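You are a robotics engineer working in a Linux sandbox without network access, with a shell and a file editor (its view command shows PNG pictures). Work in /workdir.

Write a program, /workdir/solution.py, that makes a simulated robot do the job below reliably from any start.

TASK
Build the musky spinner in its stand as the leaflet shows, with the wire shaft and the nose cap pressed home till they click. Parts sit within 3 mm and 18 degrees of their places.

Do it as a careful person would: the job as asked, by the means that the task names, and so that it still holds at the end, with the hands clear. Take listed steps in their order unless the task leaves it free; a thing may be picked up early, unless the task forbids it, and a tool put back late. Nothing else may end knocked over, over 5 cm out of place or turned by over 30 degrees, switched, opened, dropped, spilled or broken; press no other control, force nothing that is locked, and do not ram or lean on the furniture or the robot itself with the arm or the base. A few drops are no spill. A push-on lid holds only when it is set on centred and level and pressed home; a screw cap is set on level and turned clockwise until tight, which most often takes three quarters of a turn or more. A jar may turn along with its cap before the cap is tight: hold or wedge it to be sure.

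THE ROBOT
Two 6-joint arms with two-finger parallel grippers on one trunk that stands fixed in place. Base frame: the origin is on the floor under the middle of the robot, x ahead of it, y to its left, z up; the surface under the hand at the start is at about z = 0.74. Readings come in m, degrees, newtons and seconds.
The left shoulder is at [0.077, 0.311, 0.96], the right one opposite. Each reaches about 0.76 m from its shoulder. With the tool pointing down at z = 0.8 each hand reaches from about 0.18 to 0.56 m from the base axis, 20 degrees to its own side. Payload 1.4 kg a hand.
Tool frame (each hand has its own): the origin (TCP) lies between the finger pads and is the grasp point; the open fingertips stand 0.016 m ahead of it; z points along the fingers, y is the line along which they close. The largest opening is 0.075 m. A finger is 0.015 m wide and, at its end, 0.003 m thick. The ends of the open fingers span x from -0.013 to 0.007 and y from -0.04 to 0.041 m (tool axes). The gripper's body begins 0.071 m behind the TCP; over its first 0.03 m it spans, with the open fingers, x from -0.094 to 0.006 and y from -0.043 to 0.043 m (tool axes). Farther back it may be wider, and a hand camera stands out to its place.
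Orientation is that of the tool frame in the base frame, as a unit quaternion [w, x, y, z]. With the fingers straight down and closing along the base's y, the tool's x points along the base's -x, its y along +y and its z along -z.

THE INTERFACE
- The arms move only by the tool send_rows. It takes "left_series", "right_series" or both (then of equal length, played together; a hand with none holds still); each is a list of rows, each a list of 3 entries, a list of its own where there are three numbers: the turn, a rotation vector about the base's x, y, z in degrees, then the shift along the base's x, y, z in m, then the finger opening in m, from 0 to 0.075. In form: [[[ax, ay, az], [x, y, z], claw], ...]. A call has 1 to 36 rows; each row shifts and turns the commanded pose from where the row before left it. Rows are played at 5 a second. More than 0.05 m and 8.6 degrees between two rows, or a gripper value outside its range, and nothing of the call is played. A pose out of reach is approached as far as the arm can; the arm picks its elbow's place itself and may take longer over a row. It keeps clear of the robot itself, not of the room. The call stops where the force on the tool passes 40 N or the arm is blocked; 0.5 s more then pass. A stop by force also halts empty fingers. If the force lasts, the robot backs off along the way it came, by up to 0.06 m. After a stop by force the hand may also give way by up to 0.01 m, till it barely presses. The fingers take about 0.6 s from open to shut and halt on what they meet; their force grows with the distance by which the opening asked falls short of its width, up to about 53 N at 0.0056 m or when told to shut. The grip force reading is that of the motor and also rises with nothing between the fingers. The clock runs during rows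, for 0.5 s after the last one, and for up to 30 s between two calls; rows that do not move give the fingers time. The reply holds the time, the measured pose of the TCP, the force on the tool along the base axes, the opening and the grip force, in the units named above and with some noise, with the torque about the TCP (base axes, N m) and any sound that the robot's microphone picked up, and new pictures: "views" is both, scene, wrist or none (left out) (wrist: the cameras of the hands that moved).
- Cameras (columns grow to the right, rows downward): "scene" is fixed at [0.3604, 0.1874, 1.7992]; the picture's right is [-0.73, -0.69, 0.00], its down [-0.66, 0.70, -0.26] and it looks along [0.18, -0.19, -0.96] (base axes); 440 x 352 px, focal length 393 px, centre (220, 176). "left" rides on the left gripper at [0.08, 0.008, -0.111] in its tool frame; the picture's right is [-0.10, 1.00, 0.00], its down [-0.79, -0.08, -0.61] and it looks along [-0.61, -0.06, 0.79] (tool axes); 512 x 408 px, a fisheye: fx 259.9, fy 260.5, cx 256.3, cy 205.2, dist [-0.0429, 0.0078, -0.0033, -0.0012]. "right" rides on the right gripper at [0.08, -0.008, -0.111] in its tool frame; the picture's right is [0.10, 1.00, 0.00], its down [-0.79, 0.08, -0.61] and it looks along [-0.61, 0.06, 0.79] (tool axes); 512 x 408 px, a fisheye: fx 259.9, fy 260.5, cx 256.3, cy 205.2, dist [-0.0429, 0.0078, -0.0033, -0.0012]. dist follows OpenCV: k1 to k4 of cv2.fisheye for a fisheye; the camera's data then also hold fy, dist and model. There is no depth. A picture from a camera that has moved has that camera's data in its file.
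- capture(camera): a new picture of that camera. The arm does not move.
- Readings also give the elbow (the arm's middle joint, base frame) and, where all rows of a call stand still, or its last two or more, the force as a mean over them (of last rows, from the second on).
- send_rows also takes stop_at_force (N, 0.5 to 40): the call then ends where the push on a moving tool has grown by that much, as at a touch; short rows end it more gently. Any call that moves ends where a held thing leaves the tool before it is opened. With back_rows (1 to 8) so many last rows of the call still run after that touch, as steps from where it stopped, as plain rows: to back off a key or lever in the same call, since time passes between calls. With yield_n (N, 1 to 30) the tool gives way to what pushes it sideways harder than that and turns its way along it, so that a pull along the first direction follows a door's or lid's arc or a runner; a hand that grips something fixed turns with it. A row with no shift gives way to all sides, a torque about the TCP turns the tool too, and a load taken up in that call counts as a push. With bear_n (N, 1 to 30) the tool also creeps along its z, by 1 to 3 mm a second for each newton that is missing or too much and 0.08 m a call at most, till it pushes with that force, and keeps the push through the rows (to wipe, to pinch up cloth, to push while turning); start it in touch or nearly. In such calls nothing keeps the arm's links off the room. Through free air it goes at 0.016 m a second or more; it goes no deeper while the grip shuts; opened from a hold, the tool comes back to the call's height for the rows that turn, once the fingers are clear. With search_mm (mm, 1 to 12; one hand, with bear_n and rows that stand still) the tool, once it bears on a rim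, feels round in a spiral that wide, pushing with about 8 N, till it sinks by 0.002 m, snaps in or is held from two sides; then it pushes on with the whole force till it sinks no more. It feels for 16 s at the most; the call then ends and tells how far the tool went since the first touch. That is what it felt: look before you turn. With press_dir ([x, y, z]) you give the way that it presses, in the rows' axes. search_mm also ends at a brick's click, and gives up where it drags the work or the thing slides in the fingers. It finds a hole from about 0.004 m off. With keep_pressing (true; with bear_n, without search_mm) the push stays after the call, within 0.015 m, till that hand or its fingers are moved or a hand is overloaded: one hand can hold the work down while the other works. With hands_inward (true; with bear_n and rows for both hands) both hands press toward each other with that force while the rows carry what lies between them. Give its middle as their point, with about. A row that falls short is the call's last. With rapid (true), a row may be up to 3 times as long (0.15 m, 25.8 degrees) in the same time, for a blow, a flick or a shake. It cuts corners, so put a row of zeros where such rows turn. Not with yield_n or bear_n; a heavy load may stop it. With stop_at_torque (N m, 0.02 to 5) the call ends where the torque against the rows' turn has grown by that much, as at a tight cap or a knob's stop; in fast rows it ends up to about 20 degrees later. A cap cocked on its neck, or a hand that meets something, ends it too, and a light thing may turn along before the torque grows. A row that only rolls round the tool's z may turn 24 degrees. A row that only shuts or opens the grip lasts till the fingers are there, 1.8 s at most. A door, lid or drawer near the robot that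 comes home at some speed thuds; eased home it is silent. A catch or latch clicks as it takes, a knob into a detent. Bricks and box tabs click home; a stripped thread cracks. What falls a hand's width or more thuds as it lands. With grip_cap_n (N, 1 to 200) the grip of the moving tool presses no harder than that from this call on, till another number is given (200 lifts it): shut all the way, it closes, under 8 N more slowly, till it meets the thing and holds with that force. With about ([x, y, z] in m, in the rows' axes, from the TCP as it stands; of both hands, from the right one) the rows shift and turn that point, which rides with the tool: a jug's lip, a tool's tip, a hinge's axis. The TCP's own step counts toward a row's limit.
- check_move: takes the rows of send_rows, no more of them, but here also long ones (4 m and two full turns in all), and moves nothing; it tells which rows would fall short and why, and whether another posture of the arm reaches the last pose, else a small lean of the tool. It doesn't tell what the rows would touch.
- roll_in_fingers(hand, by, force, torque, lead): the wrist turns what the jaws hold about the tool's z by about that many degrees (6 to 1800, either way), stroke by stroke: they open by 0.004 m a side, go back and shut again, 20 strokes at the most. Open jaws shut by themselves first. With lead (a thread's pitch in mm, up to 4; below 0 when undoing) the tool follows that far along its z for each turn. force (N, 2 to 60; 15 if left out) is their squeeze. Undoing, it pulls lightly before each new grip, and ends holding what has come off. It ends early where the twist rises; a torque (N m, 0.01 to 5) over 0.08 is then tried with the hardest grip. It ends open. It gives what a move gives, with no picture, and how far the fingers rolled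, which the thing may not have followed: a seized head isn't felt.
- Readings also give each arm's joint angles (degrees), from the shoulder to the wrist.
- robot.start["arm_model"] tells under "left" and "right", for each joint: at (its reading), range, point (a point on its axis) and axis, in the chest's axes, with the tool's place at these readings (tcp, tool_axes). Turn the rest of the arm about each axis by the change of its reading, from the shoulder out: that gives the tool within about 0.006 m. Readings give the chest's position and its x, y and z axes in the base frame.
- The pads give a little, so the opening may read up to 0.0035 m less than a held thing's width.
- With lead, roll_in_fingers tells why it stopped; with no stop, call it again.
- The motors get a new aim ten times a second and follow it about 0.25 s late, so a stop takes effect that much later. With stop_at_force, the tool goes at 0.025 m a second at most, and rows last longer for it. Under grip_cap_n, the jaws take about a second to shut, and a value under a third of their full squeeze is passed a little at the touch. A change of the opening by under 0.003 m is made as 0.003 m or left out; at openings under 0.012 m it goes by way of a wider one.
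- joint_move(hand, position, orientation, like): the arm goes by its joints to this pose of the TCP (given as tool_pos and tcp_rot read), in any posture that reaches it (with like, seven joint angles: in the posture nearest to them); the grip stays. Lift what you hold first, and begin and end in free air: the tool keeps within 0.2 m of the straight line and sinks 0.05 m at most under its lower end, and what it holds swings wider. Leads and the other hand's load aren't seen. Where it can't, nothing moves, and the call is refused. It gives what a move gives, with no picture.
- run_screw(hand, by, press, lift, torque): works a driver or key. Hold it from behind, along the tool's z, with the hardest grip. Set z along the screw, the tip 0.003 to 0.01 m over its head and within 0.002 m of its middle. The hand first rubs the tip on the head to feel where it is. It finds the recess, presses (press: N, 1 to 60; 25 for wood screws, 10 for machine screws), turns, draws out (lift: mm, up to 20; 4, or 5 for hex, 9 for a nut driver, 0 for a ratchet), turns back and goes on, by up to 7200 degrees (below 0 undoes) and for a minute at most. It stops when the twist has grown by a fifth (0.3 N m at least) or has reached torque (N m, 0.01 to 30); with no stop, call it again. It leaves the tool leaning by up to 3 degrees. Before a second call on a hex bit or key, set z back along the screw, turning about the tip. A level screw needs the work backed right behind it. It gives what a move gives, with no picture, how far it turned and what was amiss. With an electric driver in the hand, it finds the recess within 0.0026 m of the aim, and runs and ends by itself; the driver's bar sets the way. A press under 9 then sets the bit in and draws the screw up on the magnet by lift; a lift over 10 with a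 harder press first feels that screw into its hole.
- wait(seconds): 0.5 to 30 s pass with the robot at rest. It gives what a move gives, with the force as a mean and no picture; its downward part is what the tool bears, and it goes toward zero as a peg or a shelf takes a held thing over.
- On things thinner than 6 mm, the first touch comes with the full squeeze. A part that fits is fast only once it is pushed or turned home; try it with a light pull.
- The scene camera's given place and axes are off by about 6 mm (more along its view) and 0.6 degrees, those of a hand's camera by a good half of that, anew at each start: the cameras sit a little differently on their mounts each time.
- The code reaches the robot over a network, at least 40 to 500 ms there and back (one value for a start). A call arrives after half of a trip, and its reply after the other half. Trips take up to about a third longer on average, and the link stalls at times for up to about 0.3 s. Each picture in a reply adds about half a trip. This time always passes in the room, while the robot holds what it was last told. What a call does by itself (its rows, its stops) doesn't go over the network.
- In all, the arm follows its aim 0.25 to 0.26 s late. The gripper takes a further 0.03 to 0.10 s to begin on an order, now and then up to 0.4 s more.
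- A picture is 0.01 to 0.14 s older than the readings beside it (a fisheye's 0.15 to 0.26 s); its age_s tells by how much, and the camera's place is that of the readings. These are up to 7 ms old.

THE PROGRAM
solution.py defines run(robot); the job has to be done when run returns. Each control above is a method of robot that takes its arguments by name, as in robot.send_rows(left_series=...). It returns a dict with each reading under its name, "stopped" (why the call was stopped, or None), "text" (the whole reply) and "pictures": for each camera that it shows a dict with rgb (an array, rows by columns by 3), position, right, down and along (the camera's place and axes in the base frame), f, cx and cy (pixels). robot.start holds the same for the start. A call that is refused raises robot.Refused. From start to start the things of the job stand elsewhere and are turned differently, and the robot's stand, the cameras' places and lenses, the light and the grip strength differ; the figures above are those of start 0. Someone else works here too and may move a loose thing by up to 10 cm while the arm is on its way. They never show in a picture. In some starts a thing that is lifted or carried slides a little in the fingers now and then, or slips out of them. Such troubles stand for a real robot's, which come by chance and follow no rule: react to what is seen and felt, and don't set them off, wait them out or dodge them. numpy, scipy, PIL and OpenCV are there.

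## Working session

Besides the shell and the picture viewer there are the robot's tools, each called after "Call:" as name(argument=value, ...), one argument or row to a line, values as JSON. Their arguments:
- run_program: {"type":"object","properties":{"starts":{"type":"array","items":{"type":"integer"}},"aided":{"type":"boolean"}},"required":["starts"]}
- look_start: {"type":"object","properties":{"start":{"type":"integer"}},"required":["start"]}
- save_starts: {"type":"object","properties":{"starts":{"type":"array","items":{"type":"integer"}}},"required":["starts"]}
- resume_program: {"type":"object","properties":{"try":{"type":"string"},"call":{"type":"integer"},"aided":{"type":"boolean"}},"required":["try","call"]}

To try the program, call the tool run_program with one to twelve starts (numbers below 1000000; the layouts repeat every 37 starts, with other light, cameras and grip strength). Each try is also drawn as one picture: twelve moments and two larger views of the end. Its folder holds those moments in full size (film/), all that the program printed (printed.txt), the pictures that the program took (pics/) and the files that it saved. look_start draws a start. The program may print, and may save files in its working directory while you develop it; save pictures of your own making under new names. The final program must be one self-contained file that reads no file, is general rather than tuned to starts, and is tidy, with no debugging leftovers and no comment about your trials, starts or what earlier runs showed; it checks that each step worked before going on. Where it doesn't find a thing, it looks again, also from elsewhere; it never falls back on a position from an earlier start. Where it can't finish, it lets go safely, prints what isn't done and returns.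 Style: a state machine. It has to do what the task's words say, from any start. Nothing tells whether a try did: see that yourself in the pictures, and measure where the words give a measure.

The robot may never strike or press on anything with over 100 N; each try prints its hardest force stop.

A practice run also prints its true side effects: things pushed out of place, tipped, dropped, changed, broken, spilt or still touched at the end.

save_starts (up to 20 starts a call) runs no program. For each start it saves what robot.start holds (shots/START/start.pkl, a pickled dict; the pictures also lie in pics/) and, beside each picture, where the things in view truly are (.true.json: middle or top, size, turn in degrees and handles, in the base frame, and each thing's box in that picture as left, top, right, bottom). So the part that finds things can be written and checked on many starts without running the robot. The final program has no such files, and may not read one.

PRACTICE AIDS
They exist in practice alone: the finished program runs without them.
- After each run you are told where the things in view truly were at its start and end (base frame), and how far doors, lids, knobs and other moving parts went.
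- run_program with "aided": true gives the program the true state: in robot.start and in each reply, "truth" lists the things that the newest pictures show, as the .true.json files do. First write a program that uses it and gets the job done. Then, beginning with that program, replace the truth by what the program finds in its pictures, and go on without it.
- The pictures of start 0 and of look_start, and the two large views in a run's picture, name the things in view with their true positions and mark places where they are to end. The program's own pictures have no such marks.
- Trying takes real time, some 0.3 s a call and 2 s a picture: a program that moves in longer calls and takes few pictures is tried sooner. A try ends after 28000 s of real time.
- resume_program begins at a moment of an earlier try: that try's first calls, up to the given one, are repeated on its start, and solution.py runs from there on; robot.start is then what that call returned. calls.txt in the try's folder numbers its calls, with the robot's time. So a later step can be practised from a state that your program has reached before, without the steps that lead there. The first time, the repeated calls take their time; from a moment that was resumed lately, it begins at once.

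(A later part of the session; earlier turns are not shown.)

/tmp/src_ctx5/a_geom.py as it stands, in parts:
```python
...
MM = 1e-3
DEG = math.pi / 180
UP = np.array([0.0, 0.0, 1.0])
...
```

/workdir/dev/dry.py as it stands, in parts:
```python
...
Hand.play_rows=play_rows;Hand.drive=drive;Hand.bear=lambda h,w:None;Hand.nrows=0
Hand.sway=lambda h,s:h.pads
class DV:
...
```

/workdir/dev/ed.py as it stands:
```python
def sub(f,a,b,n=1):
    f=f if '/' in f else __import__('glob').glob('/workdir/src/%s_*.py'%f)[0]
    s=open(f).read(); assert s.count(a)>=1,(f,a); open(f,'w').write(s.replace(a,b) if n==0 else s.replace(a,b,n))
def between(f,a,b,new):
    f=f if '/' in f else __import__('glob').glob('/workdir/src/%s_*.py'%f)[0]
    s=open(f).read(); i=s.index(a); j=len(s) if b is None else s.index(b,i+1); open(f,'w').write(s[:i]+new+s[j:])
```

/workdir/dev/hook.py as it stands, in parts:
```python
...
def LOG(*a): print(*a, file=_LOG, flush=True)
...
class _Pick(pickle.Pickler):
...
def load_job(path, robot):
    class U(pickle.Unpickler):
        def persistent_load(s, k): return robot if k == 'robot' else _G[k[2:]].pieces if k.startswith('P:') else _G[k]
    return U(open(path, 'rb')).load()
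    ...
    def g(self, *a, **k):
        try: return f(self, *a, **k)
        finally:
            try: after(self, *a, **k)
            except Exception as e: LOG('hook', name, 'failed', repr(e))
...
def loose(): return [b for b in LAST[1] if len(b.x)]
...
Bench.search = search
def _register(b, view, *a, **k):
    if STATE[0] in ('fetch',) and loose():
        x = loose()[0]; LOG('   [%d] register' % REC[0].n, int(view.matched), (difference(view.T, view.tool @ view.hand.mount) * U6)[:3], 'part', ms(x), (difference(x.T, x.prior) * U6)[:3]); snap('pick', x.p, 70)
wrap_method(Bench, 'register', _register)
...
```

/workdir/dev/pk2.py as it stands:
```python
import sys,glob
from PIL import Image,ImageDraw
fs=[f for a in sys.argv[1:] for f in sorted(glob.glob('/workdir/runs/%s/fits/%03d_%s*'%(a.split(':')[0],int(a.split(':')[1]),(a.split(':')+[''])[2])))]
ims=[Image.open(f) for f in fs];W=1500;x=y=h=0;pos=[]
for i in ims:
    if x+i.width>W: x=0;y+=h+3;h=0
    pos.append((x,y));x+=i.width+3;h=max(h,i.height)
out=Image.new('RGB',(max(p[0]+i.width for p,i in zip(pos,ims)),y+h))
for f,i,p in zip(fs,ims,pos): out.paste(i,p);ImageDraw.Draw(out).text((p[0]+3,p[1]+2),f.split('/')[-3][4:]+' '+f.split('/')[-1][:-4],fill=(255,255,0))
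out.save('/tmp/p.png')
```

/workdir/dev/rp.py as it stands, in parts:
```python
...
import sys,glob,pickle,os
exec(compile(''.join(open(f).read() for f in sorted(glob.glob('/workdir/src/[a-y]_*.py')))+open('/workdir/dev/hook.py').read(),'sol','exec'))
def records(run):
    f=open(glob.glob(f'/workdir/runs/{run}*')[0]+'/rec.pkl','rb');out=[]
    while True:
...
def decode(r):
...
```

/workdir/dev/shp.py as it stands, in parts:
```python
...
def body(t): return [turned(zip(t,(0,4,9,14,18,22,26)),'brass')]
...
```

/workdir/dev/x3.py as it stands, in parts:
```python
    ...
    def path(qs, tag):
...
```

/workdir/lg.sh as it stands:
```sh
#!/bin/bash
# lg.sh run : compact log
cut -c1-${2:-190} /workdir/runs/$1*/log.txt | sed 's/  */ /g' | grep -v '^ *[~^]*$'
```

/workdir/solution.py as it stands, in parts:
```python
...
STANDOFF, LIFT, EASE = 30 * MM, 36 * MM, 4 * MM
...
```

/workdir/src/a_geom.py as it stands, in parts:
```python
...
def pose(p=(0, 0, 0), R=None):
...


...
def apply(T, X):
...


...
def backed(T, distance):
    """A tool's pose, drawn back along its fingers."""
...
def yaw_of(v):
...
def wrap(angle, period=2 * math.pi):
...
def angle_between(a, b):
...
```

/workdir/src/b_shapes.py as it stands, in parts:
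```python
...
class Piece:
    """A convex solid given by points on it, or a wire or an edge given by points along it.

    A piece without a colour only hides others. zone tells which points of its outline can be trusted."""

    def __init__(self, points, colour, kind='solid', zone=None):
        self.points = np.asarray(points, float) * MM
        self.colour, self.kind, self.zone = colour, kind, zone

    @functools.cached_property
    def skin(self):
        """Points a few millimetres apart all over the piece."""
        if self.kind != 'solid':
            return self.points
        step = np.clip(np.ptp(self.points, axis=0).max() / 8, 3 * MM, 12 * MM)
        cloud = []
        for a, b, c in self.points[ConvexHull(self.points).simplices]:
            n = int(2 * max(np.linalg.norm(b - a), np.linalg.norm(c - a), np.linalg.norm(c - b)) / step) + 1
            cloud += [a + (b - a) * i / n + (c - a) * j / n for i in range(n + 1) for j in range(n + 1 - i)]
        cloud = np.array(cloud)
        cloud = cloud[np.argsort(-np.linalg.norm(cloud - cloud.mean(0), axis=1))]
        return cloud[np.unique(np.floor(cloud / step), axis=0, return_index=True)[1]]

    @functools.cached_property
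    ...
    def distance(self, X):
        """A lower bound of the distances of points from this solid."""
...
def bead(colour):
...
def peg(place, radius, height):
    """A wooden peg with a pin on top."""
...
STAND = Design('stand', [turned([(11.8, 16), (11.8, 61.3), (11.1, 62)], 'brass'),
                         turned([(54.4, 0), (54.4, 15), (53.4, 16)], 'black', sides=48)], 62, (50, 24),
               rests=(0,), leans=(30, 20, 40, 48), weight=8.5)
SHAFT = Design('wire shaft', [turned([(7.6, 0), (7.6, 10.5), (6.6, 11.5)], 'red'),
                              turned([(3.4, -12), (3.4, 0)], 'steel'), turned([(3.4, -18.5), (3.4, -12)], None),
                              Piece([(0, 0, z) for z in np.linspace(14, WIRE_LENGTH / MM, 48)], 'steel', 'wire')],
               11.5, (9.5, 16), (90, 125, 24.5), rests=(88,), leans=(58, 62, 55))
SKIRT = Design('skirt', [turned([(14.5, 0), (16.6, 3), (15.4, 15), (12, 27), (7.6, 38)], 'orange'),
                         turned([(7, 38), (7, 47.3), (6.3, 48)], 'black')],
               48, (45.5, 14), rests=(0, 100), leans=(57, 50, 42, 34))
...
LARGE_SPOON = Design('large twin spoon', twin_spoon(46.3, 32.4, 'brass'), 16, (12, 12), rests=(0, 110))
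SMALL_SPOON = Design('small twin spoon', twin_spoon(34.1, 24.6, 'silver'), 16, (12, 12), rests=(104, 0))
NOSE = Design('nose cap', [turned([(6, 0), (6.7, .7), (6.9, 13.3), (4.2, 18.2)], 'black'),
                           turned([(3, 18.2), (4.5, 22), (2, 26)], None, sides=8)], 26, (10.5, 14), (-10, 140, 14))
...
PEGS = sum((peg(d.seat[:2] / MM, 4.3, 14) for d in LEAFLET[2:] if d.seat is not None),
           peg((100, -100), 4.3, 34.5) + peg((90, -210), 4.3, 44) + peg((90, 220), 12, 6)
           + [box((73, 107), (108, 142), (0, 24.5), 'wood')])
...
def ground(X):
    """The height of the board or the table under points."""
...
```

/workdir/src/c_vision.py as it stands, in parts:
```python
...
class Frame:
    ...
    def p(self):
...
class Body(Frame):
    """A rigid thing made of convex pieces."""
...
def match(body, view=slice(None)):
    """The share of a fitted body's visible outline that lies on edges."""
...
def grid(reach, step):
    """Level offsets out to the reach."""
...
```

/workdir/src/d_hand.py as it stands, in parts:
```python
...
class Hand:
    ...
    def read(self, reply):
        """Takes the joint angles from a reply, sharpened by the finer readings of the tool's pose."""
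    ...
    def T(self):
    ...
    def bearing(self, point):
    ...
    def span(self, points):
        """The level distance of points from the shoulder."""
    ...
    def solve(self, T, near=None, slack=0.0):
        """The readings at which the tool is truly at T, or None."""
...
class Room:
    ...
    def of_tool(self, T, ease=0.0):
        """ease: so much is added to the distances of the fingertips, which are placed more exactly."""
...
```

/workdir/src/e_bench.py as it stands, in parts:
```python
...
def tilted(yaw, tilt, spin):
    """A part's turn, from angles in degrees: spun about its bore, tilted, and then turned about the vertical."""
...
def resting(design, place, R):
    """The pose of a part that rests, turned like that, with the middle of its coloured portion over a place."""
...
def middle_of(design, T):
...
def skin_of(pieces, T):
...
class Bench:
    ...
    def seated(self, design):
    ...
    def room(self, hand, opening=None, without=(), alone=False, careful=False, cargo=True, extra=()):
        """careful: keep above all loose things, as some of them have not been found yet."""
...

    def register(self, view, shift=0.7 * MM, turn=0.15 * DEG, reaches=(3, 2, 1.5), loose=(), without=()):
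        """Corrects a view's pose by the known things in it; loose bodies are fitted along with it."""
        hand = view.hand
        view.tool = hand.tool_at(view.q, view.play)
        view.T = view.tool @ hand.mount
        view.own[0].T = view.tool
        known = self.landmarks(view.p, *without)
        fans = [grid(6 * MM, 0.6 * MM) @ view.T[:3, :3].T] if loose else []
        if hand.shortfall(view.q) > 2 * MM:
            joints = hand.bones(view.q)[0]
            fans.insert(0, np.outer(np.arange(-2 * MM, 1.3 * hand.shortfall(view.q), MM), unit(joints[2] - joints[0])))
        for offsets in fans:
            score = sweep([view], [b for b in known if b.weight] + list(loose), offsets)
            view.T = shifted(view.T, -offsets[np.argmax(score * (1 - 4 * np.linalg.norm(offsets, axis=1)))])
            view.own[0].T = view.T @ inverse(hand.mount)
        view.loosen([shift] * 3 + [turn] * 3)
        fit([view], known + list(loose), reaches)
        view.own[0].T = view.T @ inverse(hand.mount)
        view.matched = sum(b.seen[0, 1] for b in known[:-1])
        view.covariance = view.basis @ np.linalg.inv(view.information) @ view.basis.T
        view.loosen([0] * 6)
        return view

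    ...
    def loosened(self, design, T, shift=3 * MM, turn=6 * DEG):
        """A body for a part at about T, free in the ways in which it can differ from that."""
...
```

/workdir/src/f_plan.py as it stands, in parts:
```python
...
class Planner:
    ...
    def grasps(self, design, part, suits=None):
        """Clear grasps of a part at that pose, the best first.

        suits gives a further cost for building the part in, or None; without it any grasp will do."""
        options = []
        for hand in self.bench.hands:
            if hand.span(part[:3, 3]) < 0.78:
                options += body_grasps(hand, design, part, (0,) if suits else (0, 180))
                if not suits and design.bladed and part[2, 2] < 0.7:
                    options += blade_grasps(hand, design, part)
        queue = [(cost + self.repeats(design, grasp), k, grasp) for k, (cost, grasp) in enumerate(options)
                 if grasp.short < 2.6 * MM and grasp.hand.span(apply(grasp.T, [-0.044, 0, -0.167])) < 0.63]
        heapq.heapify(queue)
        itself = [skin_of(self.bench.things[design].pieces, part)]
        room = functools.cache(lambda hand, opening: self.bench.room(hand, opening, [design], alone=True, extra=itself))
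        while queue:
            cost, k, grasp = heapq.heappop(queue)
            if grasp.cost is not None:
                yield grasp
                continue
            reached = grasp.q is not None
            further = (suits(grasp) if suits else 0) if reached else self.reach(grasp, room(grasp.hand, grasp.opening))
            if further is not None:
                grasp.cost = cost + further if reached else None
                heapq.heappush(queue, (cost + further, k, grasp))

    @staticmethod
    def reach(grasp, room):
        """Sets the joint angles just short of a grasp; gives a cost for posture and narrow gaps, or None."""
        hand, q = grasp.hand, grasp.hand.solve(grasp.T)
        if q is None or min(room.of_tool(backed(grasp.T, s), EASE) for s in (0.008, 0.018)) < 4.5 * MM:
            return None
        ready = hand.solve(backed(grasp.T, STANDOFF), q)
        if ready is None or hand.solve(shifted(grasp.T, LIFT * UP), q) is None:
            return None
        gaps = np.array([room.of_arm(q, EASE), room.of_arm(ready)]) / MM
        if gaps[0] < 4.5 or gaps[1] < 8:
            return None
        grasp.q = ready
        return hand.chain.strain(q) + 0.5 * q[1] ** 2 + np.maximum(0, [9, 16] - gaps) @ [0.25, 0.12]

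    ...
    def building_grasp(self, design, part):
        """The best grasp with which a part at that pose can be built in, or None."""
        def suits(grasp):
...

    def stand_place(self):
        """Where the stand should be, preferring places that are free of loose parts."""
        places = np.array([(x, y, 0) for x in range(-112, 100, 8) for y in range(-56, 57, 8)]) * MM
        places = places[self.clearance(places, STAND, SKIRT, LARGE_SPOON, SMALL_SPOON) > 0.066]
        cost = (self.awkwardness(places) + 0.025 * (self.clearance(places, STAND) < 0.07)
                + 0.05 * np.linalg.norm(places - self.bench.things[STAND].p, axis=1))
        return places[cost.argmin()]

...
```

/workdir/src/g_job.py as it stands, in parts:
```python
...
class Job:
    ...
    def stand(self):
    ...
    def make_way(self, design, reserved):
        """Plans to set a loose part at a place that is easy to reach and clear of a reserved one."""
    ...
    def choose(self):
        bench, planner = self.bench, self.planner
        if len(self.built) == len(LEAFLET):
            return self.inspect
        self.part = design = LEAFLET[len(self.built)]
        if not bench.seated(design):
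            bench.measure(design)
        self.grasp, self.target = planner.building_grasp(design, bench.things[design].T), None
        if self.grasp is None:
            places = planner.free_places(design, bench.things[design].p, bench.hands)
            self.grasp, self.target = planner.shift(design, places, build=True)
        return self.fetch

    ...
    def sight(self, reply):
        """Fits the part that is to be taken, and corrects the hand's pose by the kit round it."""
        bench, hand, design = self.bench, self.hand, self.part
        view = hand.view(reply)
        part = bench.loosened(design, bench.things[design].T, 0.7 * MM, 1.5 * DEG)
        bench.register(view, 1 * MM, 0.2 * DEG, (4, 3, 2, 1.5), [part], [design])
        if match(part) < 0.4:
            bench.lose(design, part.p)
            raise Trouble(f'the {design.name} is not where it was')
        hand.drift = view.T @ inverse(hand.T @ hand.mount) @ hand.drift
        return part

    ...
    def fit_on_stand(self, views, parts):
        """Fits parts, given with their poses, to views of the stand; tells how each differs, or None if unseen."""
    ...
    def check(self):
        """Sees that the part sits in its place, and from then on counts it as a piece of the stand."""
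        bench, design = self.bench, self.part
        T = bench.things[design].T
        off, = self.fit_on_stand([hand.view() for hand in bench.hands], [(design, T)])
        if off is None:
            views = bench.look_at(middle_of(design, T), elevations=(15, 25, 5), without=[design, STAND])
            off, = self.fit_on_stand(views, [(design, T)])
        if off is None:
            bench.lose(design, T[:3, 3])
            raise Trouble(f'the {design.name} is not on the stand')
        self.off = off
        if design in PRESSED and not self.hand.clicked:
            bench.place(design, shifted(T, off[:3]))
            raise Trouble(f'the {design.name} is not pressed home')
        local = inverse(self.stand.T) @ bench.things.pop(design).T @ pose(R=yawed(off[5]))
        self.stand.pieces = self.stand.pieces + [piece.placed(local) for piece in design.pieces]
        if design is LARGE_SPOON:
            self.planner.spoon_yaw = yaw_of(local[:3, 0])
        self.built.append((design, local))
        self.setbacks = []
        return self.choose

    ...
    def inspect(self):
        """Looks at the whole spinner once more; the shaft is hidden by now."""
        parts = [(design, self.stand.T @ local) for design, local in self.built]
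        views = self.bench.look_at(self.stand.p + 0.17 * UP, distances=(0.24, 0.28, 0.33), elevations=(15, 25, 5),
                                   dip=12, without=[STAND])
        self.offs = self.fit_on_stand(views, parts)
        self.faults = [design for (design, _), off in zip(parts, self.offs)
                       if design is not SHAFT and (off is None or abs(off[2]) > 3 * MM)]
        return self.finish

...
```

```bash
cd /workdir && cat dev/q7.py; cat dev/lay.py; ls runs | tail -30
```

```text
from rp import *
import rp
rp.LOG=lambda *a:None
rows=[]
for run in sys.argv[1:]:
    old={int(m[0]):(int(m[1]),float(m[2])) for m in re.findall(r'\[(\d+)\] register (\d+) .*? part ([\d.]+)',open(f'/workdir/runs/{run}/log.txt').read())}
    L={r['n']:(a,k,r) for a,k,r in records(run)}
    for f in sorted(glob.glob(f'/workdir/runs/{run}/states/*_fetch.pkl')):
        n=int(os.path.basename(f)[:3]);job,name=load_job(f,None);m=min(k for k in old if k>n);h=job.hand=job.grasp.hand;h.drift=pose()
        for k in range(n+1,m+1):
            if h.name+'_series' in L[k][1]: h.read(L[k][2])
        job.bench.pegs=Body(PEGS,pose())
        try: job.sight(decode(L[m][2]))
        except Trouble: pass
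        x=loose()[0];v=LAST[0][0];rows.append((match(x)-old[m][1],run,m,job.part.name,old[m],int(v.matched),round(match(x),2),(h.drift[:3,:3]@h.pads*0+apply(h.drift,x.p)-x.p)*1e3))
rows.sort(key=first)
print(len(rows),'mean gain %.3f'%np.mean([r[0] for r in rows]))
for r in rows[:4]+rows[-5:]: print(*r[1:])
print('low',[(r[1][4:],r[2],r[3][:5],float(r[6])) for r in rows if r[6]<.5])
from lib import *
import kitgeo
src=open('g1.py').read();exec(src[src.index('def boardT'):src.index('def survey')])
if __name__=='__main__':
  for st in range(37):
    T=boardT(st);tr=truth(st);s='%2d B(%.2f %5.2f)'%(st,*T[:2,3])
    for D,k in ((STAND,'St'),(SKIRT,'Sk'),(LARGE_SPOON,'L'),(SMALL_SPOON,'S')):
        if D not in tr: s+=' %s ---'%k;continue
        p,yaw,tilt=tr[D];w=apply(T,p);r=[np.hypot(w[0]-.06,w[1]-y) for y in (.3,-.3)]
        s+=' | %s(%4.0f %4.0f) '%(k,p[0]*1e3,p[1]*1e3)+('r %.2f %.2f'%tuple(r) if D is STAND else 'r%.2f'%min(r))+(' t%3.0f'%tilt if D.bladed else '')
    print(s)
025_start6
026_start1
027_start1
028_start10
028_start13
028_start15
028_start4
028_start8
029_start10
029_start11
029_start12
029_start13
029_start14
029_start15
029_start17
029_start9
030_start13
031_start13
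032_start20
032_start21
032_start22
032_start25
032_start28
032_start31
032_start34
032_start35
032_start36
032_start39
032_start48
032_start54
```

```bash
cd /workdir/dev && cat > _e.py <<'EOF'
from ed import *
sub('b','peg((90, 220), 12, 6)','peg((90, 220), 12, 7.5)')
# nothing else between the closing fingers
sub('f','''        room = functools.cache(lambda hand, opening: self.bench.room(hand, opening, [design], alone=True, extra=itself))
''','''
        @functools.cache
        def rooms(hand, opening, width):
            return (self.bench.room(hand, opening, [design], alone=True, extra=itself),
                    self.bench.room(hand, width + 4 * MM, [design], alone=True))

''')
sub('f','''            further = (suits(grasp) if suits else 0) if reached else self.reach(grasp, room(grasp.hand, grasp.opening))
''','''            if reached:
                further = suits(grasp) if suits else 0
            else:
                further = self.reach(grasp, *rooms(grasp.hand, grasp.opening, grasp.width))
''')
sub('f','''    def reach(grasp, room):
        """Sets the joint angles just short of a grasp; gives a cost for posture and narrow gaps, or None."""
        hand, q = grasp.hand, grasp.hand.solve(grasp.T)
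        if q is None or min(room.of_tool(backed(grasp.T, s), EASE) for s in (0.008, 0.018)) < 4.5 * MM:
            return None
''','''    def reach(grasp, room, closing):
        """Sets the joint angles just short of a grasp; gives a cost for posture and narrow gaps, or None.

        room is that of the open fingers, closing that of the nearly shut ones among the other things."""
        hand, q = grasp.hand, grasp.hand.solve(grasp.T)
        if q is None or min(room.of_tool(backed(grasp.T, s), EASE) for s in (0.008, 0.018)) < 4.5 * MM:
            return None
        if closing.of_tool(grasp.T, EASE) < 4.5 * MM:
            return None
''')
sub('f','''    def stand_place(self):''','''    def neighbour(self, design):
        """The loose part that lies nearest to a part, and its distance."""
        things = self.bench.things
        skins = {d: skin_of(body.pieces, body.T) for d, body in things.items()}
        gaps = [(cdist(skins[design], skins[d]).min(), d) for d in things
                if d not in (design, STAND) and not self.bench.seated(d)]
        return min(gaps, key=first, default=(np.inf, None))[::-1]

    def stand_place(self):''')
sub('g','''        if self.grasp is None:
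            places = planner.free_places''','''        neighbour, gap = planner.neighbour(design)
        if bench.seated(design) and gap < (0.008 if self.grasp else 0.07):
            return self.make_way(neighbour, design.seat)
        if self.grasp is None:
            places = planner.free_places''')
sub('g','''        self.offs = self.fit_on_stand(views, parts)
        self.faults = [design for (design, _), off in zip(parts, self.offs)
                       if design is not SHAFT and (off is None or abs(off[2]) > 3 * MM)]
''','''        self.offs = self.fit_on_stand(views, parts)
        self.faults = [design for (design, _), off in zip(parts, self.offs)
                       if (design in (SKIRT, NOSE) if off is None else design is not SHAFT and abs(off[2]) > 3 * MM)]
''')
EOF
python _e.py; sed -i 's/^Hand.sway=lambda h,s:h.pads/Hand.sway=lambda h,s:h.pads;Hand.allowed=lambda *a:True/' dry.py; grep -h "inspect " ../runs/032_*/log.txt | grep -v "t=" | awk '{print $2,$3,$(NF>8?NF-8:4),$0}' | cut -c1-10 | head -0; for r in 22 54 48 25; do ../lg.sh 032_start$r 150 | grep " inspect" | grep -v "t="; echo; done
```

```text
 inspect wire shaft 0.50(9)/0.57(9) [ 0.45 -0.44 0.88 -0.07 -0.03 0. ]
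 inspect skirt 0.92(53)/0.87(51) [ 0.18 -0.46 0.37 -0.1 -0.11 0. ]
 inspect bullet weight 0.96(24)/0.67(24) [ 0.54 -0.31 0.73 -0.08 0.11 -0. ]
 inspect first red bead 1.00(14)/0.17(3) [ 0.19 -0.74 0.95 -0.02 -0.01 0. ]
 inspect brass body 0.95(22)/0.00(0) [ 0.05 -0.7 0.17 -0.02 -0.02 0. ]
 inspect green bead 0.50(6)/0.00(0) None
 inspect large twin spoon 0.96(93)/0.91(64) [ 0.28 -0.32 0.51 0.05 -0.11 -0.31]
 inspect white bead 0.75(9)/0.00(0) [ 0.34 -0.25 0.68 -0.06 -0. -0. ]
 inspect second red bead 0.67(8)/0.00(0) [ 0.51 0.02 0.74 -0.09 0.01 -0. ]
 inspect small twin spoon 0.90(79)/0.80(59) [ 0.08 -0.59 0.33 -0.18 -0.1 -0.15]
 inspect nose cap 1.00(26)/0.92(26) [ 0.32 -0.28 1.92 -0.11 -0.1 0. ]

 inspect wire shaft 0.50(9)/0.50(10) [ 0.42 -0.06 1.26 -0. 0.1 0. ]
 inspect skirt 0.89(53)/0.91(53) [ 0.01 0.09 0.23 -0.02 -0.2 -0. ]
 inspect bullet weight 0.94(24)/0.92(25) [ 0.36 0.18 0.51 -0.08 0.01 -0. ]
 inspect first red bead 1.00(14)/1.00(15) [ 0.63 -0.15 1.27 0.02 0.01 0. ]
 inspect brass body 0.95(21)/1.00(23) [ 0.72 -0.11 0.3 -0.06 0.13 0. ]
 inspect green bead 0.67(10)/0.75(9) [ 0.23 -0.09 1.32 0.02 -0.03 -0. ]
 inspect large twin spoon 0.84(93)/0.98(95) [0.41 0.44 0.48 0.08 0.06 0.27]
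 inspect white bead 0.83(11)/0.92(12) [ 0.43 0.15 0.59 -0. 0. -0. ]
 inspect second red bead 0.50(6)/0.58(10) [0.71 0.09 1.1 0. 0.03 0. ]
 inspect small twin spoon 0.83(83)/0.87(83) [ 0.58 -0.61 0.04 0.03 -0.19 -0.34]
 inspect nose cap 1.00(26)/1.00(26) [ 0.61 -0.15 1.84 0.05 -0.07 -0. ]

 inspect wire shaft 0.42(5)/0.33(6) [ 0.47 -0.05 0.68 -0. 0.02 -0. ]
 inspect skirt 0.98(53)/0.96(53) [ 0.07 -0.64 0.38 -0.02 -0.21 -0. ]
 inspect bullet weight 0.96(24)/0.88(25) [ 0.41 0.49 0.53 -0.06 -0. -0. ]
 inspect first red bead 1.00(14)/1.00(13) [ 0.35 0.27 1.1 -0.03 -0.01 -0. ]
 inspect brass body 0.95(22)/0.95(22) [ 0.11 -0.54 -0.05 0.19 -0.05 0. ]
 inspect green bead 0.67(8)/0.42(6) [ 0.28 -0.4 1.06 0.04 -0.02 0. ]
 inspect large twin spoon 0.96(97)/0.86(94) [ 0.43 0.21 0.29 0.01 -0.11 -0.66]
 inspect white bead 0.92(11)/0.92(11) [ 0.41 -0.26 0.48 0.03 -0. 0. ]
 inspect second red bead 0.67(8)/0.33(8) [ 0.53 0.04 0.62 -0.01 0.01 -0. ]
 inspect small twin spoon 0.92(78)/0.90(79) [ 0.44 0.09 -0.09 0.05 -0.28 -1.44]
 inspect nose cap 1.00(26)/0.85(26) [ 0.47 -0.09 1.43 -0.03 -0.04 -0. ]

 inspect wire shaft 0.42(6)/0.08(3) None
 inspect skirt 0.92(52)/0.93(47) [-0.13 -0.12 0.4 -0.12 0.12 -0. ]
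 inspect bullet weight 0.88(25)/0.84(22) [-0.49 0.24 0.88 -0.09 -0.05 -0. ]
 inspect first red bead 0.93(14)/0.58(10) [ 0.22 0.04 1.52 -0.04 -0. -0. ]
 inspect brass body 1.00(21)/0.90(14) [-0.04 -0.35 0.85 -0.01 0.05 -0. ]
 inspect green bead 0.58(7)/0.50(7) [-0.35 0.09 1.02 -0.03 -0.04 0. ]
 inspect large twin spoon 0.90(92)/0.82(82) [ 0.09 -0.17 0.28 0.05 -0.3 0.42]
 inspect white bead 0.92(11)/0.31(7) [-0.13 -0.43 -0.06 0.01 -0.03 0. ]
 inspect second red bead 0.67(8)/0.58(8) [ 0.47 -0.41 0.63 0.03 0.03 0. ]
 inspect small twin spoon 0.93(79)/0.77(84) [-0.1 -0.28 0.09 -0.13 -0.09 -0.41]
 inspect nose cap 0.96(26)/0.92(24) [ 0.19 -0.07 2.04 -0.08 0.01 -0. ]
```

```bash
cd /workdir/dev && cat > _e.py <<'EOF'
from ed import *
sub('g','''                       if (design in (SKIRT, NOSE) if off is None else design is not SHAFT and abs(off[2]) > 3 * MM)]
''','''                       if design is not SHAFT and (not design.tiny if off is None else abs(off[2]) > 3 * MM)]
''')
sub('g','''the shaft is hidden by now."""''','''the shaft is hidden by now, and the blades may hide a bead."""''')
sub('e','''loose=(), without=()):
        """Corrects a view's pose by the known things in it; loose bodies are fitted along with it."""''',
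'''loose=(), without=(), aside=0.0):
        """Corrects a view's pose by the known things in it; loose bodies are fitted along with it.

        aside: so far round its pose the view is first tried."""''')
sub('e','''fans = [grid(6 * MM, 0.6 * MM) @ view.T[:3, :3].T] if loose else []''','''fans = [grid(aside, 0.6 * MM) @ view.T[:3, :3].T] if aside else []''')
sub('g','''        view = hand.view(reply)
        part = bench.loosened(design, bench.things[design].T, 0.7 * MM, 1.5 * DEG)
        bench.register(view, 1 * MM, 0.2 * DEG, (4, 3, 2, 1.5), [part], [design])
        if match(part) < 0.4:''','''        fits = []
        for aside in (0, 6 * MM):
            part = bench.loosened(design, bench.things[design].T, 0.7 * MM, 1.5 * DEG)
            view = bench.register(hand.view(reply), 1 * MM, 0.2 * DEG, (4, 3, 2, 1.5), [part], [design], aside)
            fits.append((view.matched + 2 * part.seen[0, 1], view, part))
        _, view, part = max(fits, key=first)
        if match(part) < 0.4:''')
sub('/workdir/dev/hook.py','''def _register(b, view, *a, **k):
    if STATE[0] in ('fetch',) and loose():
        x = loose()[0]; LOG(''','''def _register(b, view, *a, **k):
    if STATE[0] in ('fetch',) and loose():
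        x = loose()[0]; LOG(''')
EOF
python _e.py; cat > q7.py <<'EOF'
from rp import *
import rp
rp.LOG=lambda *a:None
rows=[]
for run in sys.argv[1:]:
    old={int(m[0]):(int(m[1]),float(m[2])) for m in re.findall(r'\[(\d+)\] register (\d+) .*? part ([\d.]+)',open(f'/workdir/runs/{run}/log.txt').read())}
    L={r['n']:(a,k,r) for a,k,r in records(run)}
    for f in sorted(glob.glob(f'/workdir/runs/{run}/states/*_fetch.pkl')):
        n=int(os.path.basename(f)[:3]);job,name=load_job(f,None);m=min([k for k in old if k>n],default=None)
        if m is None or m>n+8: continue
        h=job.hand=job.grasp.hand;h.drift=pose()
        for k in range(n+1,m+1):
            if h.name+'_series' in L[k][1]: h.read(L[k][2])
        job.bench.pegs=Body(PEGS,pose())
        if h.name not in L[m][2]['pictures']: continue
        try: x=job.sight(decode(L[m][2]));q=match(x)
        except Trouble: q=0;x=loose()[0]
        rows.append((q-old[m][1],run,m,job.part.name,old[m],round(q,2),(apply(h.drift,x.p)-x.p)*1e3))
rows.sort(key=first)
print(len(rows),'mean gain %.3f'%np.mean([r[0] for r in rows]))
for r in rows[:5]+rows[-4:]: print(*r[1:])
print('low',[(r[1][4:],r[2],r[3][:5],float(r[5])) for r in rows if r[5]<.5])
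EOF
(timeout 550 python q7.py 032_start{54,48,39,34,36,28} > /tmp/a.txt 2>&1 & timeout 550 python q7.py 032_start{22,25,21,35,31,20} > /tmp/b.txt 2>&1; wait); cat /tmp/a.txt /tmp/b.txt | cut -c1-400
```

```text
64 mean gain -0.014
032_start28 486 large twin spoon (83, 0.36) 0 [0. 0. 0.]
032_start39 445 small twin spoon (123, 0.31) 0 [0. 0. 0.]
032_start39 467 small twin spoon (106, 0.3) 0 [0. 0. 0.]
032_start39 501 small twin spoon (80, 0.26) 0 [0. 0. 0.]
032_start54 407 small twin spoon (92, 0.5) 0.4 [ 0.44 -0.04  0.8 ]
032_start48 317 second red bead (187, 0.69) 0.73 [0.37 0.1  0.06]
032_start28 217 bullet weight (124, 0.76) 0.81 [ 0.39  0.33 -0.37]
032_start54 148 bullet weight (113, 0.93) 1.0 [ 0.75  0.36 -0.08]
032_start28 184 skirt (68, 0.88) 0.96 [-0.33 -0.56  0.89]
low [('start28', 486, 'large', 0.0), ('start39', 445, 'small', 0.0), ('start39', 467, 'small', 0.0), ('start39', 501, 'small', 0.0), ('start54', 407, 'small', 0.4), ('start39', 276, 'large', 0.41), ('start28', 423, 'large', 0.4), ('start39', 433, 'small', 0.41)]
93 mean gain 0.006
032_start25 306 large twin spoon (50, 0.38) 0 [0. 0. 0.]
032_start22 292 large twin spoon (35, 0.36) 0 [0. 0. 0.]
032_start22 305 large twin spoon (47, 0.36) 0 [0. 0. 0.]
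032_start25 278 large twin spoon (98, 0.27) 0 [0. 0. 0.]
032_start22 320 large twin spoon (43, 0.26) 0 [0. 0. 0.]
032_start20 146 bullet weight (132, 0.76) 0.93 [-1.23  1.24  1.1 ]
032_start35 112 skirt (54, 0.32) 0.79 [ 0.13 -0.69  0.27]
032_start22 135 bullet weight (50, 0.29) 0.83 [ 1.59 -0.39  0.96]
032_start22 140 bullet weight (43, 0.27) 0.82 [ 1.26 -0.05  0.81]
low [('start25', 306, 'large', 0.0), ('start22', 292, 'large', 0.0), ('start22', 305, 'large', 0.0), ('start25', 278, 'large', 0.0), ('start22', 320, 'large', 0.0), ('start35', 446, 'small', 0.48), ('start25', 319, 'large', 0.42)]
```

```bash
cd /workdir/dev && ../lg.sh 032_start54 200 | grep -A12 -B3 "^\[40[0-9]\].*\(choose\|fetch\)" | head -40; python pk2.py 032_start54:407 032_start54:404 2>&1 | tail -3; ls ../runs/032_start54/fits | grep "^\(39\|40\|41\)"
```

```text
[400] t=1054 cpu=172 release second red bead 
[402] t=1059 cpu=172 check second red bead 
 [404] check 1.00(22)/1.00(24) [-0.11 0.07 -0.15 -0.05 0.01 -0. ] yaw 40
[404] t=1059 cpu=172 choose second red bead 
 [406] measure small twin spoon 0.73(119)/0.63(72) [182.63 143.51 4.26] tilt 119 [0.04 1.38 0.74 0.05 0.77 0.34]
[406] t=1073 cpu=178 fetch small twin spoon left SHIFT lean 125 cost 3.2 q [-9. 54. 79. 2. 56. -6.]
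 [407] register 92 [0.42 0.24 0.84] part 0.50(117) [-0.25 -0.59 0.13]
 [416] held 0.67(111) [-0.2 0.11 -0.13 0.31 -0.89 1.15] opening 1.9
[416] t=1099 cpu=178 set_down small twin spoon 
[422] t=1117 cpu=179 arrange small twin spoon 
[422] t=1117 cpu=179 choose small twin spoon 
 [425] search small twin spoon 0.61 2 [-45.9 60.59 12.01] tilt 107
 [425] measure small twin spoon 0.61(107)/0.61(115) [-36.25 54.56 8.51] tilt 107 [-0.66 -0.29 -1.07 1.02 3. -1.79]
[425] t=1132 cpu=191 fetch small twin spoon left SHIFT lean 100 cost 1.6 q [ 19. 57. 64. 64. 91. -16.]
 [426] register 115 [ 1.12 -0.69 -0.45] part 0.48(125) [-0.05 -0.63 0.27]
 [435] held 0.64(139) [-0.41 0.27 -0.27 -0.25 -0.07 0.82] opening 10.8
[435] t=1165 cpu=192 set_down small twin spoon 
[440] t=1177 cpu=192 arrange small twin spoon 
391_observe.png
393_observe.png
404_check.png
406_measure.png
407_pick.png
416_held.png
```

View /workdir/runs/032_start54/fits/407_pick.png

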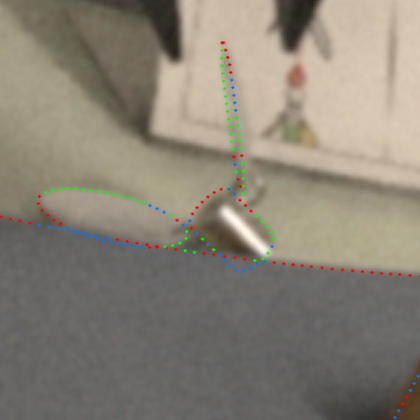

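```bash
cd /workdir/dev && ../lg.sh 032_start54 200 | grep -A22 "^\[440\]" | head -40
```

```text
[440] t=1177 cpu=192 arrange small twin spoon 
[440] t=1177 cpu=192 choose small twin spoon 
 [442] search small twin spoon 0.57 2 [ 2.05 57.97 12.2 ] tilt 105
 [442] measure small twin spoon 0.58(112)/0.57(105) [ 5.22 46.92 9.13] tilt 105 [ 1.55 -0.76 -0.44 0.65 1.39 4.27]
[442] t=1189 cpu=205 fetch small twin spoon left SHIFT lean 111 cost 1.6 q [ 20. 34. 101. 27. 92. -25.]
 [443] register 141 [ 0.12 -0.8 0.24] part 0.50(96) [ 0.04 0.12 -0.06]
 [454] held 0.50(82) [-0.18 0.08 -0.12 0. -3.73 -0.62] opening 1.9
[454] t=1224 cpu=206 set_down small twin spoon 
[459] t=1238 cpu=207 arrange small twin spoon 
[459] t=1238 cpu=207 choose small twin spoon 
 [461] search small twin spoon 0.65 2 [ -0.79 225.34 12.45] tilt 106
 [461] measure small twin spoon 0.63(119)/0.67(110) [ 8.73 218.99 9.16] tilt 106 [-0.32 -0.16 -0.42 -0.17 2.52 -3.27]
[461] t=1248 cpu=220 fetch small twin spoon left SHIFT lean 112 cost 1.6 q [ -2. 34. 102. 29. 97. -7.]
 [462] register 111 [ 0.7 -1.5 -0.18] part 0.83(95) [-0.02 -0.11 0.14]
 [473] held 0.65(77) [-0.23 0.2 -0.15 0.94 1.9 1.33] opening 2.1
[473] t=1285 cpu=221 set_down small twin spoon 
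[478] t=1301 cpu=221 arrange small twin spoon 
[478] t=1301 cpu=221 choose small twin spoon 
 [481] search small twin spoon 0.56 2 [14.87 33.22 12.08] tilt 105
 [481] measure small twin spoon 0.61(117)/0.52(112) [22.87 41.45 8.94] tilt 105 [-0.27 -0.89 -0.63 -2.08 -0.17 4.23]
[481] t=1317 cpu=231 fetch small twin spoon left lean 90 cost 3.1 q [ 5. 70. 42. 75. 77. 46.]
 [483] register 97 [ 0.59 0.24 -0.38] part 0.50(121) [ 0.07 -0.14 0.05]
 [486] register 96 [ 0.52 -0.1 -0.04] part 0.46(138) [ 0.01 -0.29 0.01]
 [493] held 0.63(134) [ 0.37 0.15 0.24 -0.53 0.32 0.7 ] opening 10.8
```

```bash
cd /workdir/dev && cat > q15.py <<'EOF'
from rp import *
run=sys.argv[1]
for n in map(int,sys.argv[2:]):
    job,name=load_job(glob.glob(f'/workdir/runs/{run}/states/{n:03d}_fetch.pkl')[0],None)
    for h in job.bench.hands: h.trail=[]
    d=job.part;T=job.bench.things[d].T
    def desc(T):
        out=[h.bearing(T[:3,3]) for h in job.bench.hands]
        return 'p %s tilt %.0f yaw %.0f roll %.0f askew %s spans %s'%((middle_of(d,T)*1e3).round(),angle_between(T[:3,2],UP)/DEG,yaw_of(T[:3,2])/DEG,math.asin(T[2,0])/DEG,[round(wrap(yaw_of(T[:3,2])-o)/DEG) for o in out],[round(h.span(T[:3,3]),2) for h in job.bench.hands])
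    print(n,'is    ',desc(T), 'stand',job.stand.p*1e3, 'spoon_yaw',job.planner.spoon_yaw and round(job.planner.spoon_yaw/DEG))
    if job.target is not None:
        P=job.target@job.grasp.held;g=job.planner.building_grasp(d,P);print('   target',desc(P),'then',g and (g.hand.name,round(g.cost,1),round(g.short*1e3,1)))
EOF
timeout 500 python q15.py 032_start54 406 425 442 461 481; ls ../runs/032_start39/states | grep fetch | tr '\n' ' '
```

```text
406 is     p [186. 153.  10.] tilt 119 yaw -109 roll 61 askew [-106, -153] spans [np.float64(0.59), np.float64(0.83)] stand [-82.2 -56.4   0. ] spoon_yaw 90
   target p [-45.  60.  12.] tilt 104 yaw -31 roll 0 askew [-14, -83] spans [np.float64(0.39), np.float64(0.62)] then ('left', np.float64(2.9), np.float64(1.1))
425 is     p [-46.  61.  12.] tilt 107 yaw -32 roll -1 askew [-15, -84] spans [np.float64(0.39), np.float64(0.62)] stand [-82.2 -56.4   0. ] spoon_yaw 90
   target p [-0. 60. 12.] tilt 104 yaw -72 roll 0 askew [-55, -121] spans [np.float64(0.43), np.float64(0.64)] then ('left', np.float64(4.1), np.float64(1.1))
442 is     p [ 2. 58. 12.] tilt 105 yaw -74 roll -1 askew [-57, -123] spans [np.float64(0.43), np.float64(0.64)] stand [-82.2 -56.4   0. ] spoon_yaw 90
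   target p [ -0. 225.  12.] tilt 104 yaw -34 roll -0 askew [-40, -91] spans [np.float64(0.42), np.float64(0.78)] then ('left', np.float64(3.2), np.float64(1.1))
461 is     p [ -1. 225.  12.] tilt 106 yaw -34 roll -1 askew [-40, -91] spans [np.float64(0.42), np.float64(0.78)] stand [-82.2 -56.4   0. ] spoon_yaw 90
   target p [15. 30. 12.] tilt 104 yaw 47 roll 0 askew [64, 0] spans [np.float64(0.45), np.float64(0.64)] then ('left', np.float64(3.2), np.float64(1.1))
481 is     p [15. 33. 12.] tilt 105 yaw 46 roll -2 askew [63, -1] spans [np.float64(0.45), np.float64(0.65)] stand [-82.2 -56.4   0. ] spoon_yaw 90
038_fetch.pkl 060_fetch.pkl 103_fetch.pkl 144_fetch.pkl 179_fetch.pkl 209_fetch.pkl 240_fetch.pkl 275_fetch.pkl 281_fetch.pkl 301_fetch.pkl 318_fetch.pkl 334_fetch.pkl 366_fetch.pkl 397_fetch.pkl 432_fetch.pkl 443_fetch.pkl 465_fetch.pkl 499_fetch.pkl 
```

```bash
cd /workdir/dev && cat > q16.py <<'EOF'
from rp import *
for run in sys.argv[1:]:
  for f in sorted(glob.glob(f'/workdir/runs/{run}/states/*_fetch.pkl')):
    job,name=load_job(f,None)
    d=job.part
    if not d.bladed: continue
    T=job.bench.things[d].T
    if T[2,2]>.7: continue
    low=[(apply(T,p.points)[:,2]-ground(apply(T,p.points))).min()*1e3 for p in d.pieces]
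    print(run[4:],os.path.basename(f)[:3],d.name[:5],'tilt %.1f roll %.1f'%(angle_between(T[:3,2],UP)/DEG,math.asin(T[2,0])/DEG),'low',np.round(low,1),'pinch z %.1f'%((apply(T,UP*d.pinch_height)[2]-ground(T[:3,3]))*1e3),'SHIFT' if job.target is not None else 'build short %.1f'%(job.grasp.short*1e3))
for d in (LARGE_SPOON,SMALL_SPOON):
    T=resting(d,np.zeros(3),tilted(0,max(d.rests),0));print(d.name,[round(apply(T,p.points)[:,2].min()*1e3,1) for p in d.pieces],apply(T,UP*d.pinch_height)[2]*1e3)
EOF
timeout 500 python q16.py 032_start{54,48,39,22,25,21,35,20} 029_start{9,10,12,13,14,15} | cut -c1-150
```

```text
start54 292 large tilt 109.4 roll -0.8 low [-0.3 -0.7 -0.3] pinch z 6.5 build short 2.0
start54 406 small tilt 118.7 roll 61.2 low [ 0.6 19.3  1.5] pinch z 7.5 SHIFT
start54 425 small tilt 107.1 roll -0.7 low [-1.8 -0.6 -0.3] pinch z 5.0 SHIFT
start54 442 small tilt 105.0 roll -1.2 low [-0.7 -0.5  0.1] pinch z 6.0 SHIFT
start54 461 small tilt 106.1 roll -1.5 low [-0.9 -0.3  0.4] pinch z 5.8 SHIFT
start54 481 small tilt 105.3 roll -1.6 low [-0.9 -0.7  0.1] pinch z 5.8 build short 2.6
start48 347 small tilt 110.5 roll 11.0 low [-0.8 -0.9 -0.6] pinch z 6.1 SHIFT
start48 365 small tilt 106.6 roll -1.5 low [-1.2 -0.4  0.4] pinch z 5.6 SHIFT
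start48 382 small tilt 106.4 roll -0.7 low [-1.2 -0.3  0. ] pinch z 5.5 SHIFT
start48 399 small tilt 104.5 roll -1.8 low [-0.3 -0.5  0.4] pinch z 6.4 SHIFT
start48 416 small tilt 105.4 roll -0.6 low [-0.2  0.3  0.6] pinch z 6.5 build short 1.5
start39 275 large tilt 69.4 roll -1.9 low [17.3 -0.7  1. ] pinch z 26.9 SHIFT
start39 281 large tilt 108.5 roll -0.3 low [-1.  -1.7 -1.5] pinch z 5.8 SHIFT
start39 301 large tilt 110.7 roll -0.2 low [-1.1 -0.7 -0.6] pinch z 5.7 SHIFT
start39 318 large tilt 111.5 roll 0.4 low [-1.2 -0.2 -0.5] pinch z 5.7 SHIFT
start39 334 large tilt 109.4 roll -0.1 low [-0.9 -1.  -1. ] pinch z 5.9 build short 2.4
start39 432 small tilt 99.1 roll 4.5 low [-7.2 -8.  -1.5] pinch z -0.7 SHIFT
start39 443 small tilt 101.4 roll 5.4 low [-8.5 -8.4 -2.4] pinch z -2.3 SHIFT
start39 465 small tilt 97.1 roll 3.0 low [-5.7 -8.1 -0.8] pinch z 0.4 SHIFT
start39 499 small tilt 97.6 roll 2.8 low [-5.9 -9.9 -2.4] pinch z 7.5 SHIFT
start22 290 large tilt 87.6 roll -4.1 low [10.2  6.8  0.8] pinch z 16.7 SHIFT
start22 303 large tilt 90.5 roll -3.8 low [9.7 7.4 1.3] pinch z 15.7 build short 0.0
start22 318 large tilt 91.8 roll -2.1 low [9.8 8.7 1.2] pinch z 15.7 build short 0.0
start22 332 large tilt 107.2 roll -9.6 low [-7.  -1.8 -5.2] pinch z -0.2 SHIFT
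start22 347 large tilt 111.7 roll -0.1 low [-1.6 -0.7 -0.6] pinch z 5.3 SHIFT
start22 367 large tilt 109.6 roll -2.3 low [ 0.4 -0.3  1.1] pinch z 7.2 build short 2.3
start22 476 small tilt 106.4 roll -0.9 low [-1.7 -0.9 -0.5] pinch z 5.0 SHIFT
start22 499 small tilt 102.8 roll -2.8 low [-0.8 -2.  -0.5] pinch z 5.8 build short 2.5
start25 276 large tilt 73.8 roll 1.9 low [16.2 10.3 -0.2] pinch z 25.2 SHIFT
start25 288 large tilt 108.5 roll -10.8 low [-7.1 -1.6 -4.4] pinch z -0.3 SHIFT
start25 304 large tilt 108.0 roll -12.1 low [-7.3 -2.4 -4.5] pinch z -0.5 SHIFT
start25 317 large tilt 108.7 roll -10.4 low [-7.1 -1.4 -4.5] pinch z -0.4 SHIFT
start25 343 large tilt 107.6 roll -14.0 low [-5.5 -1.3 -2.2] pinch z 1.3 SHIFT
start25 362 large tilt 108.9 roll 0.6 low [-0.6 -0.7 -1.1] pinch z 6.2 build short 2.1
start25 458 small tilt 103.1 roll 2.8 low [ 0.7  1.2 -0.3] pinch z 7.4 SHIFT
start25 478 small tilt 104.2 roll -1.9 low [-0.4 -0.8  0.2] pinch z 6.2 build short 2.0
start21 317 large tilt 90.4 roll -2.1 low [11.2  0.4  2. ] pinch z 17.2 SHIFT
start21 336 large tilt 108.3 roll 0.5 low [-0.5 -1.  -1.3] pinch z 6.3 SHIFT
start21 355 large tilt 109.7 roll 0.5 low [-1.1 -0.9 -1.2] pinch z 5.7 SHIFT
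start21 375 large tilt 109.1 roll -0.7 low [-0.4 -0.8 -0.4] pinch z 6.4 build short 2.0
start21 470 small tilt 107.0 roll -0.8 low [-1.8 -0.7 -0.3] pinch z 5.0 SHIFT
start21 486 small tilt 105.1 roll 1.7 low [-0.1  0.8 -0. ] pinch z 6.6 build short 1.7
start35 290 large tilt 110.2 roll 0.9 low [-1.3 -0.7 -1.3] pinch z 5.6 SHIFT
start35 310 large tilt 110.4 roll -0.9 low [-0.7 -0.6 -0.1] pinch z 6.2 SHIFT
start35 327 large tilt 110.8 roll 0.1 low [-0.9 -0.3 -0.3] pinch z 6.0 build short 2.5
start35 426 small tilt 105.6 roll -1.5 low [-1.2 -0.8 -0. ] pinch z 5.6 SHIFT
start35 444 small tilt 103.3 roll 0.7 low [-0.5 -0.5 -0.9] pinch z 6.2 build short 1.7
start20 380 large tilt 111.6 roll 0.3 low [-1.7 -0.7 -0.9] pinch z 5.1 SHIFT
start20 399 large tilt 107.6 roll 0.5 low [-0.  -0.9 -1.1] pinch z 6.7 build short 1.4
start20 520 small tilt 104.1 roll 0.7 low [-1.  -0.6 -1. ] pinch z 5.7 SHIFT
start20 538 small tilt 101.7 roll -1.2 low [-1.3 -2.6 -2. ] pinch z 5.2 SHIFT
start20 556 small tilt 103.5 roll 0.3 low [-1.4 -1.4 -1.6] pinch z 5.3 build short 2.5
start9 269 large tilt 112.6 roll 0.5 low [-2.2 -0.8 -1. ] pinch z 4.6 SHIFT
start9 290 large tilt 109.7 roll 1.1 low [-1.5 -1.2 -1.8] pinch z 5.3 SHIFT
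start9 306 large tilt 107.6 roll -0.5 low [ 0.6 -0.5 -0.2] pinch z 7.4 build short 1.4
start9 414 small tilt 106.3 roll -0.6 low [-1.8 -0.9 -0.7] pinch z 4.9 SHIFT
start9 430 small tilt 103.9 roll 2.6 low [ 0.1  0.9 -0.5] pinch z 6.8 build short 2.3
start10 299 large tilt 108.8 roll -1.0 low [-1.4 -2.1 -1.5] pinch z 5.4 SHIFT
start10 319 large tilt 108.0 roll -0.2 low [-0.7 -1.6 -1.4] pinch z 6.0 build short 2.2
start10 418 small tilt 108.1 roll 0.7 low [-1.8  0.1 -0.2] pinch z 5.0 SHIFT
start10 437 small tilt 110.2 roll 1.4 low [-2.5  0.4 -0.3] pinch z 4.3 SHIFT
start10 455 small tilt 103.6 roll -1.2 low [-0.2 -0.6  0. ] pinch z 6.4 build short 1.6
start12 284 large tilt 103.9 roll -14.2 low [-2.2 -0.2 -0.6] pinch z 4.3 SHIFT
start12 302 large tilt 109.3 roll 0.5 low [-0.9 -0.9 -1.2] pinch z 5.9 build short 2.5
start12 396 small tilt 98.1 roll 1.2 low [ 0.3 -1.8 -2.5] pinch z 6.8 SHIFT
start12 415 small tilt 103.7 roll 2.2 low [-0.   0.5 -0.7] pinch z 6.6 SHIFT
start12 431 small tilt 107.5 roll -1.1 low [-1.7 -0.4  0.1] pinch z 5.1 SHIFT
start12 452 small tilt 100.3 roll -0.1 low [ 0.8 -0.8 -0.7] pinch z 7.3 build short 0.1
start13 286 large tilt 110.3 roll 0.2 low [-1.3 -0.9 -1. ] pinch z 5.6 SHIFT
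start13 306 large tilt 109.6 roll -1.1 low [-0.7 -1.1 -0.4] pinch z 6.1 build short 2.5
start13 412 small tilt 103.2 roll 2.4 low [-0.9 -0.5 -1.9] pinch z 5.7 SHIFT
start13 430 small tilt 104.4 roll 2.2 low [ 0.3  1.1 -0.1] pinch z 6.9 build short 1.4
start13 437 small tilt 103.9 roll -0.6 low [-0.7 -0.9 -0.5] pinch z 5.9 build short 2.0
start14 289 large tilt 109.2 roll 0.2 low [-0.9 -1.1 -1.2] pinch z 5.9 SHIFT
start14 309 large tilt 111.4 roll 0.2 low [-1.1 -0.2 -0.3] pinch z 5.7 SHIFT
start14 324 large tilt 109.9 roll -0.9 low [-1.4 -1.6 -1.1] pinch z 5.4 SHIFT
start14 342 large tilt 108.7 roll -0.4 low [-0.8 -1.4 -1.1] pinch z 6.0 build short 2.3
start14 442 small tilt 100.8 roll -1.2 low [-0.1 -1.7 -1.1] pinch z 6.5 SHIFT
start14 460 small tilt 101.5 roll -2.7 low [-0.3 -2.1 -0.6] pinch z 6.3 SHIFT
start14 479 small tilt 106.7 roll 0.0 low [-1.5 -0.3 -0.3] pinch z 5.3 SHIFT
start14 494 small tilt 103.5 roll -2.2 low [-0.2 -0.9  0.3] pinch z 6.5 build short 1.8
start15 299 large tilt 109.4 roll 1.2 low [-1.  -0.8 -1.5] pinch z 5.8 SHIFT
start15 319 large tilt 108.6 roll 0.6 low [-0.2 -0.5 -0.8] pinch z 6.6 build short 1.7
start15 420 small tilt 100.2 roll -1.2 low [ 0.5 -1.4 -0.7] pinch z 7.1 SHIFT
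start15 439 small tilt 105.7 roll 1.4 low [-0.5  0.7  0. ] pinch z 6.3 SHIFT
start15 459 small tilt 102.5 roll -0.4 low [-0.8 -1.5 -1.3] pinch z 5.8 build short 1.9
large twin spoon [np.float64(0.0), np.float64(0.2), np.float64(0.2)] 6.825245421837044
small twin spoon [np.float64(0.0), np.float64(0.1), np.float64(0.1)] 6.6693188281523375
```

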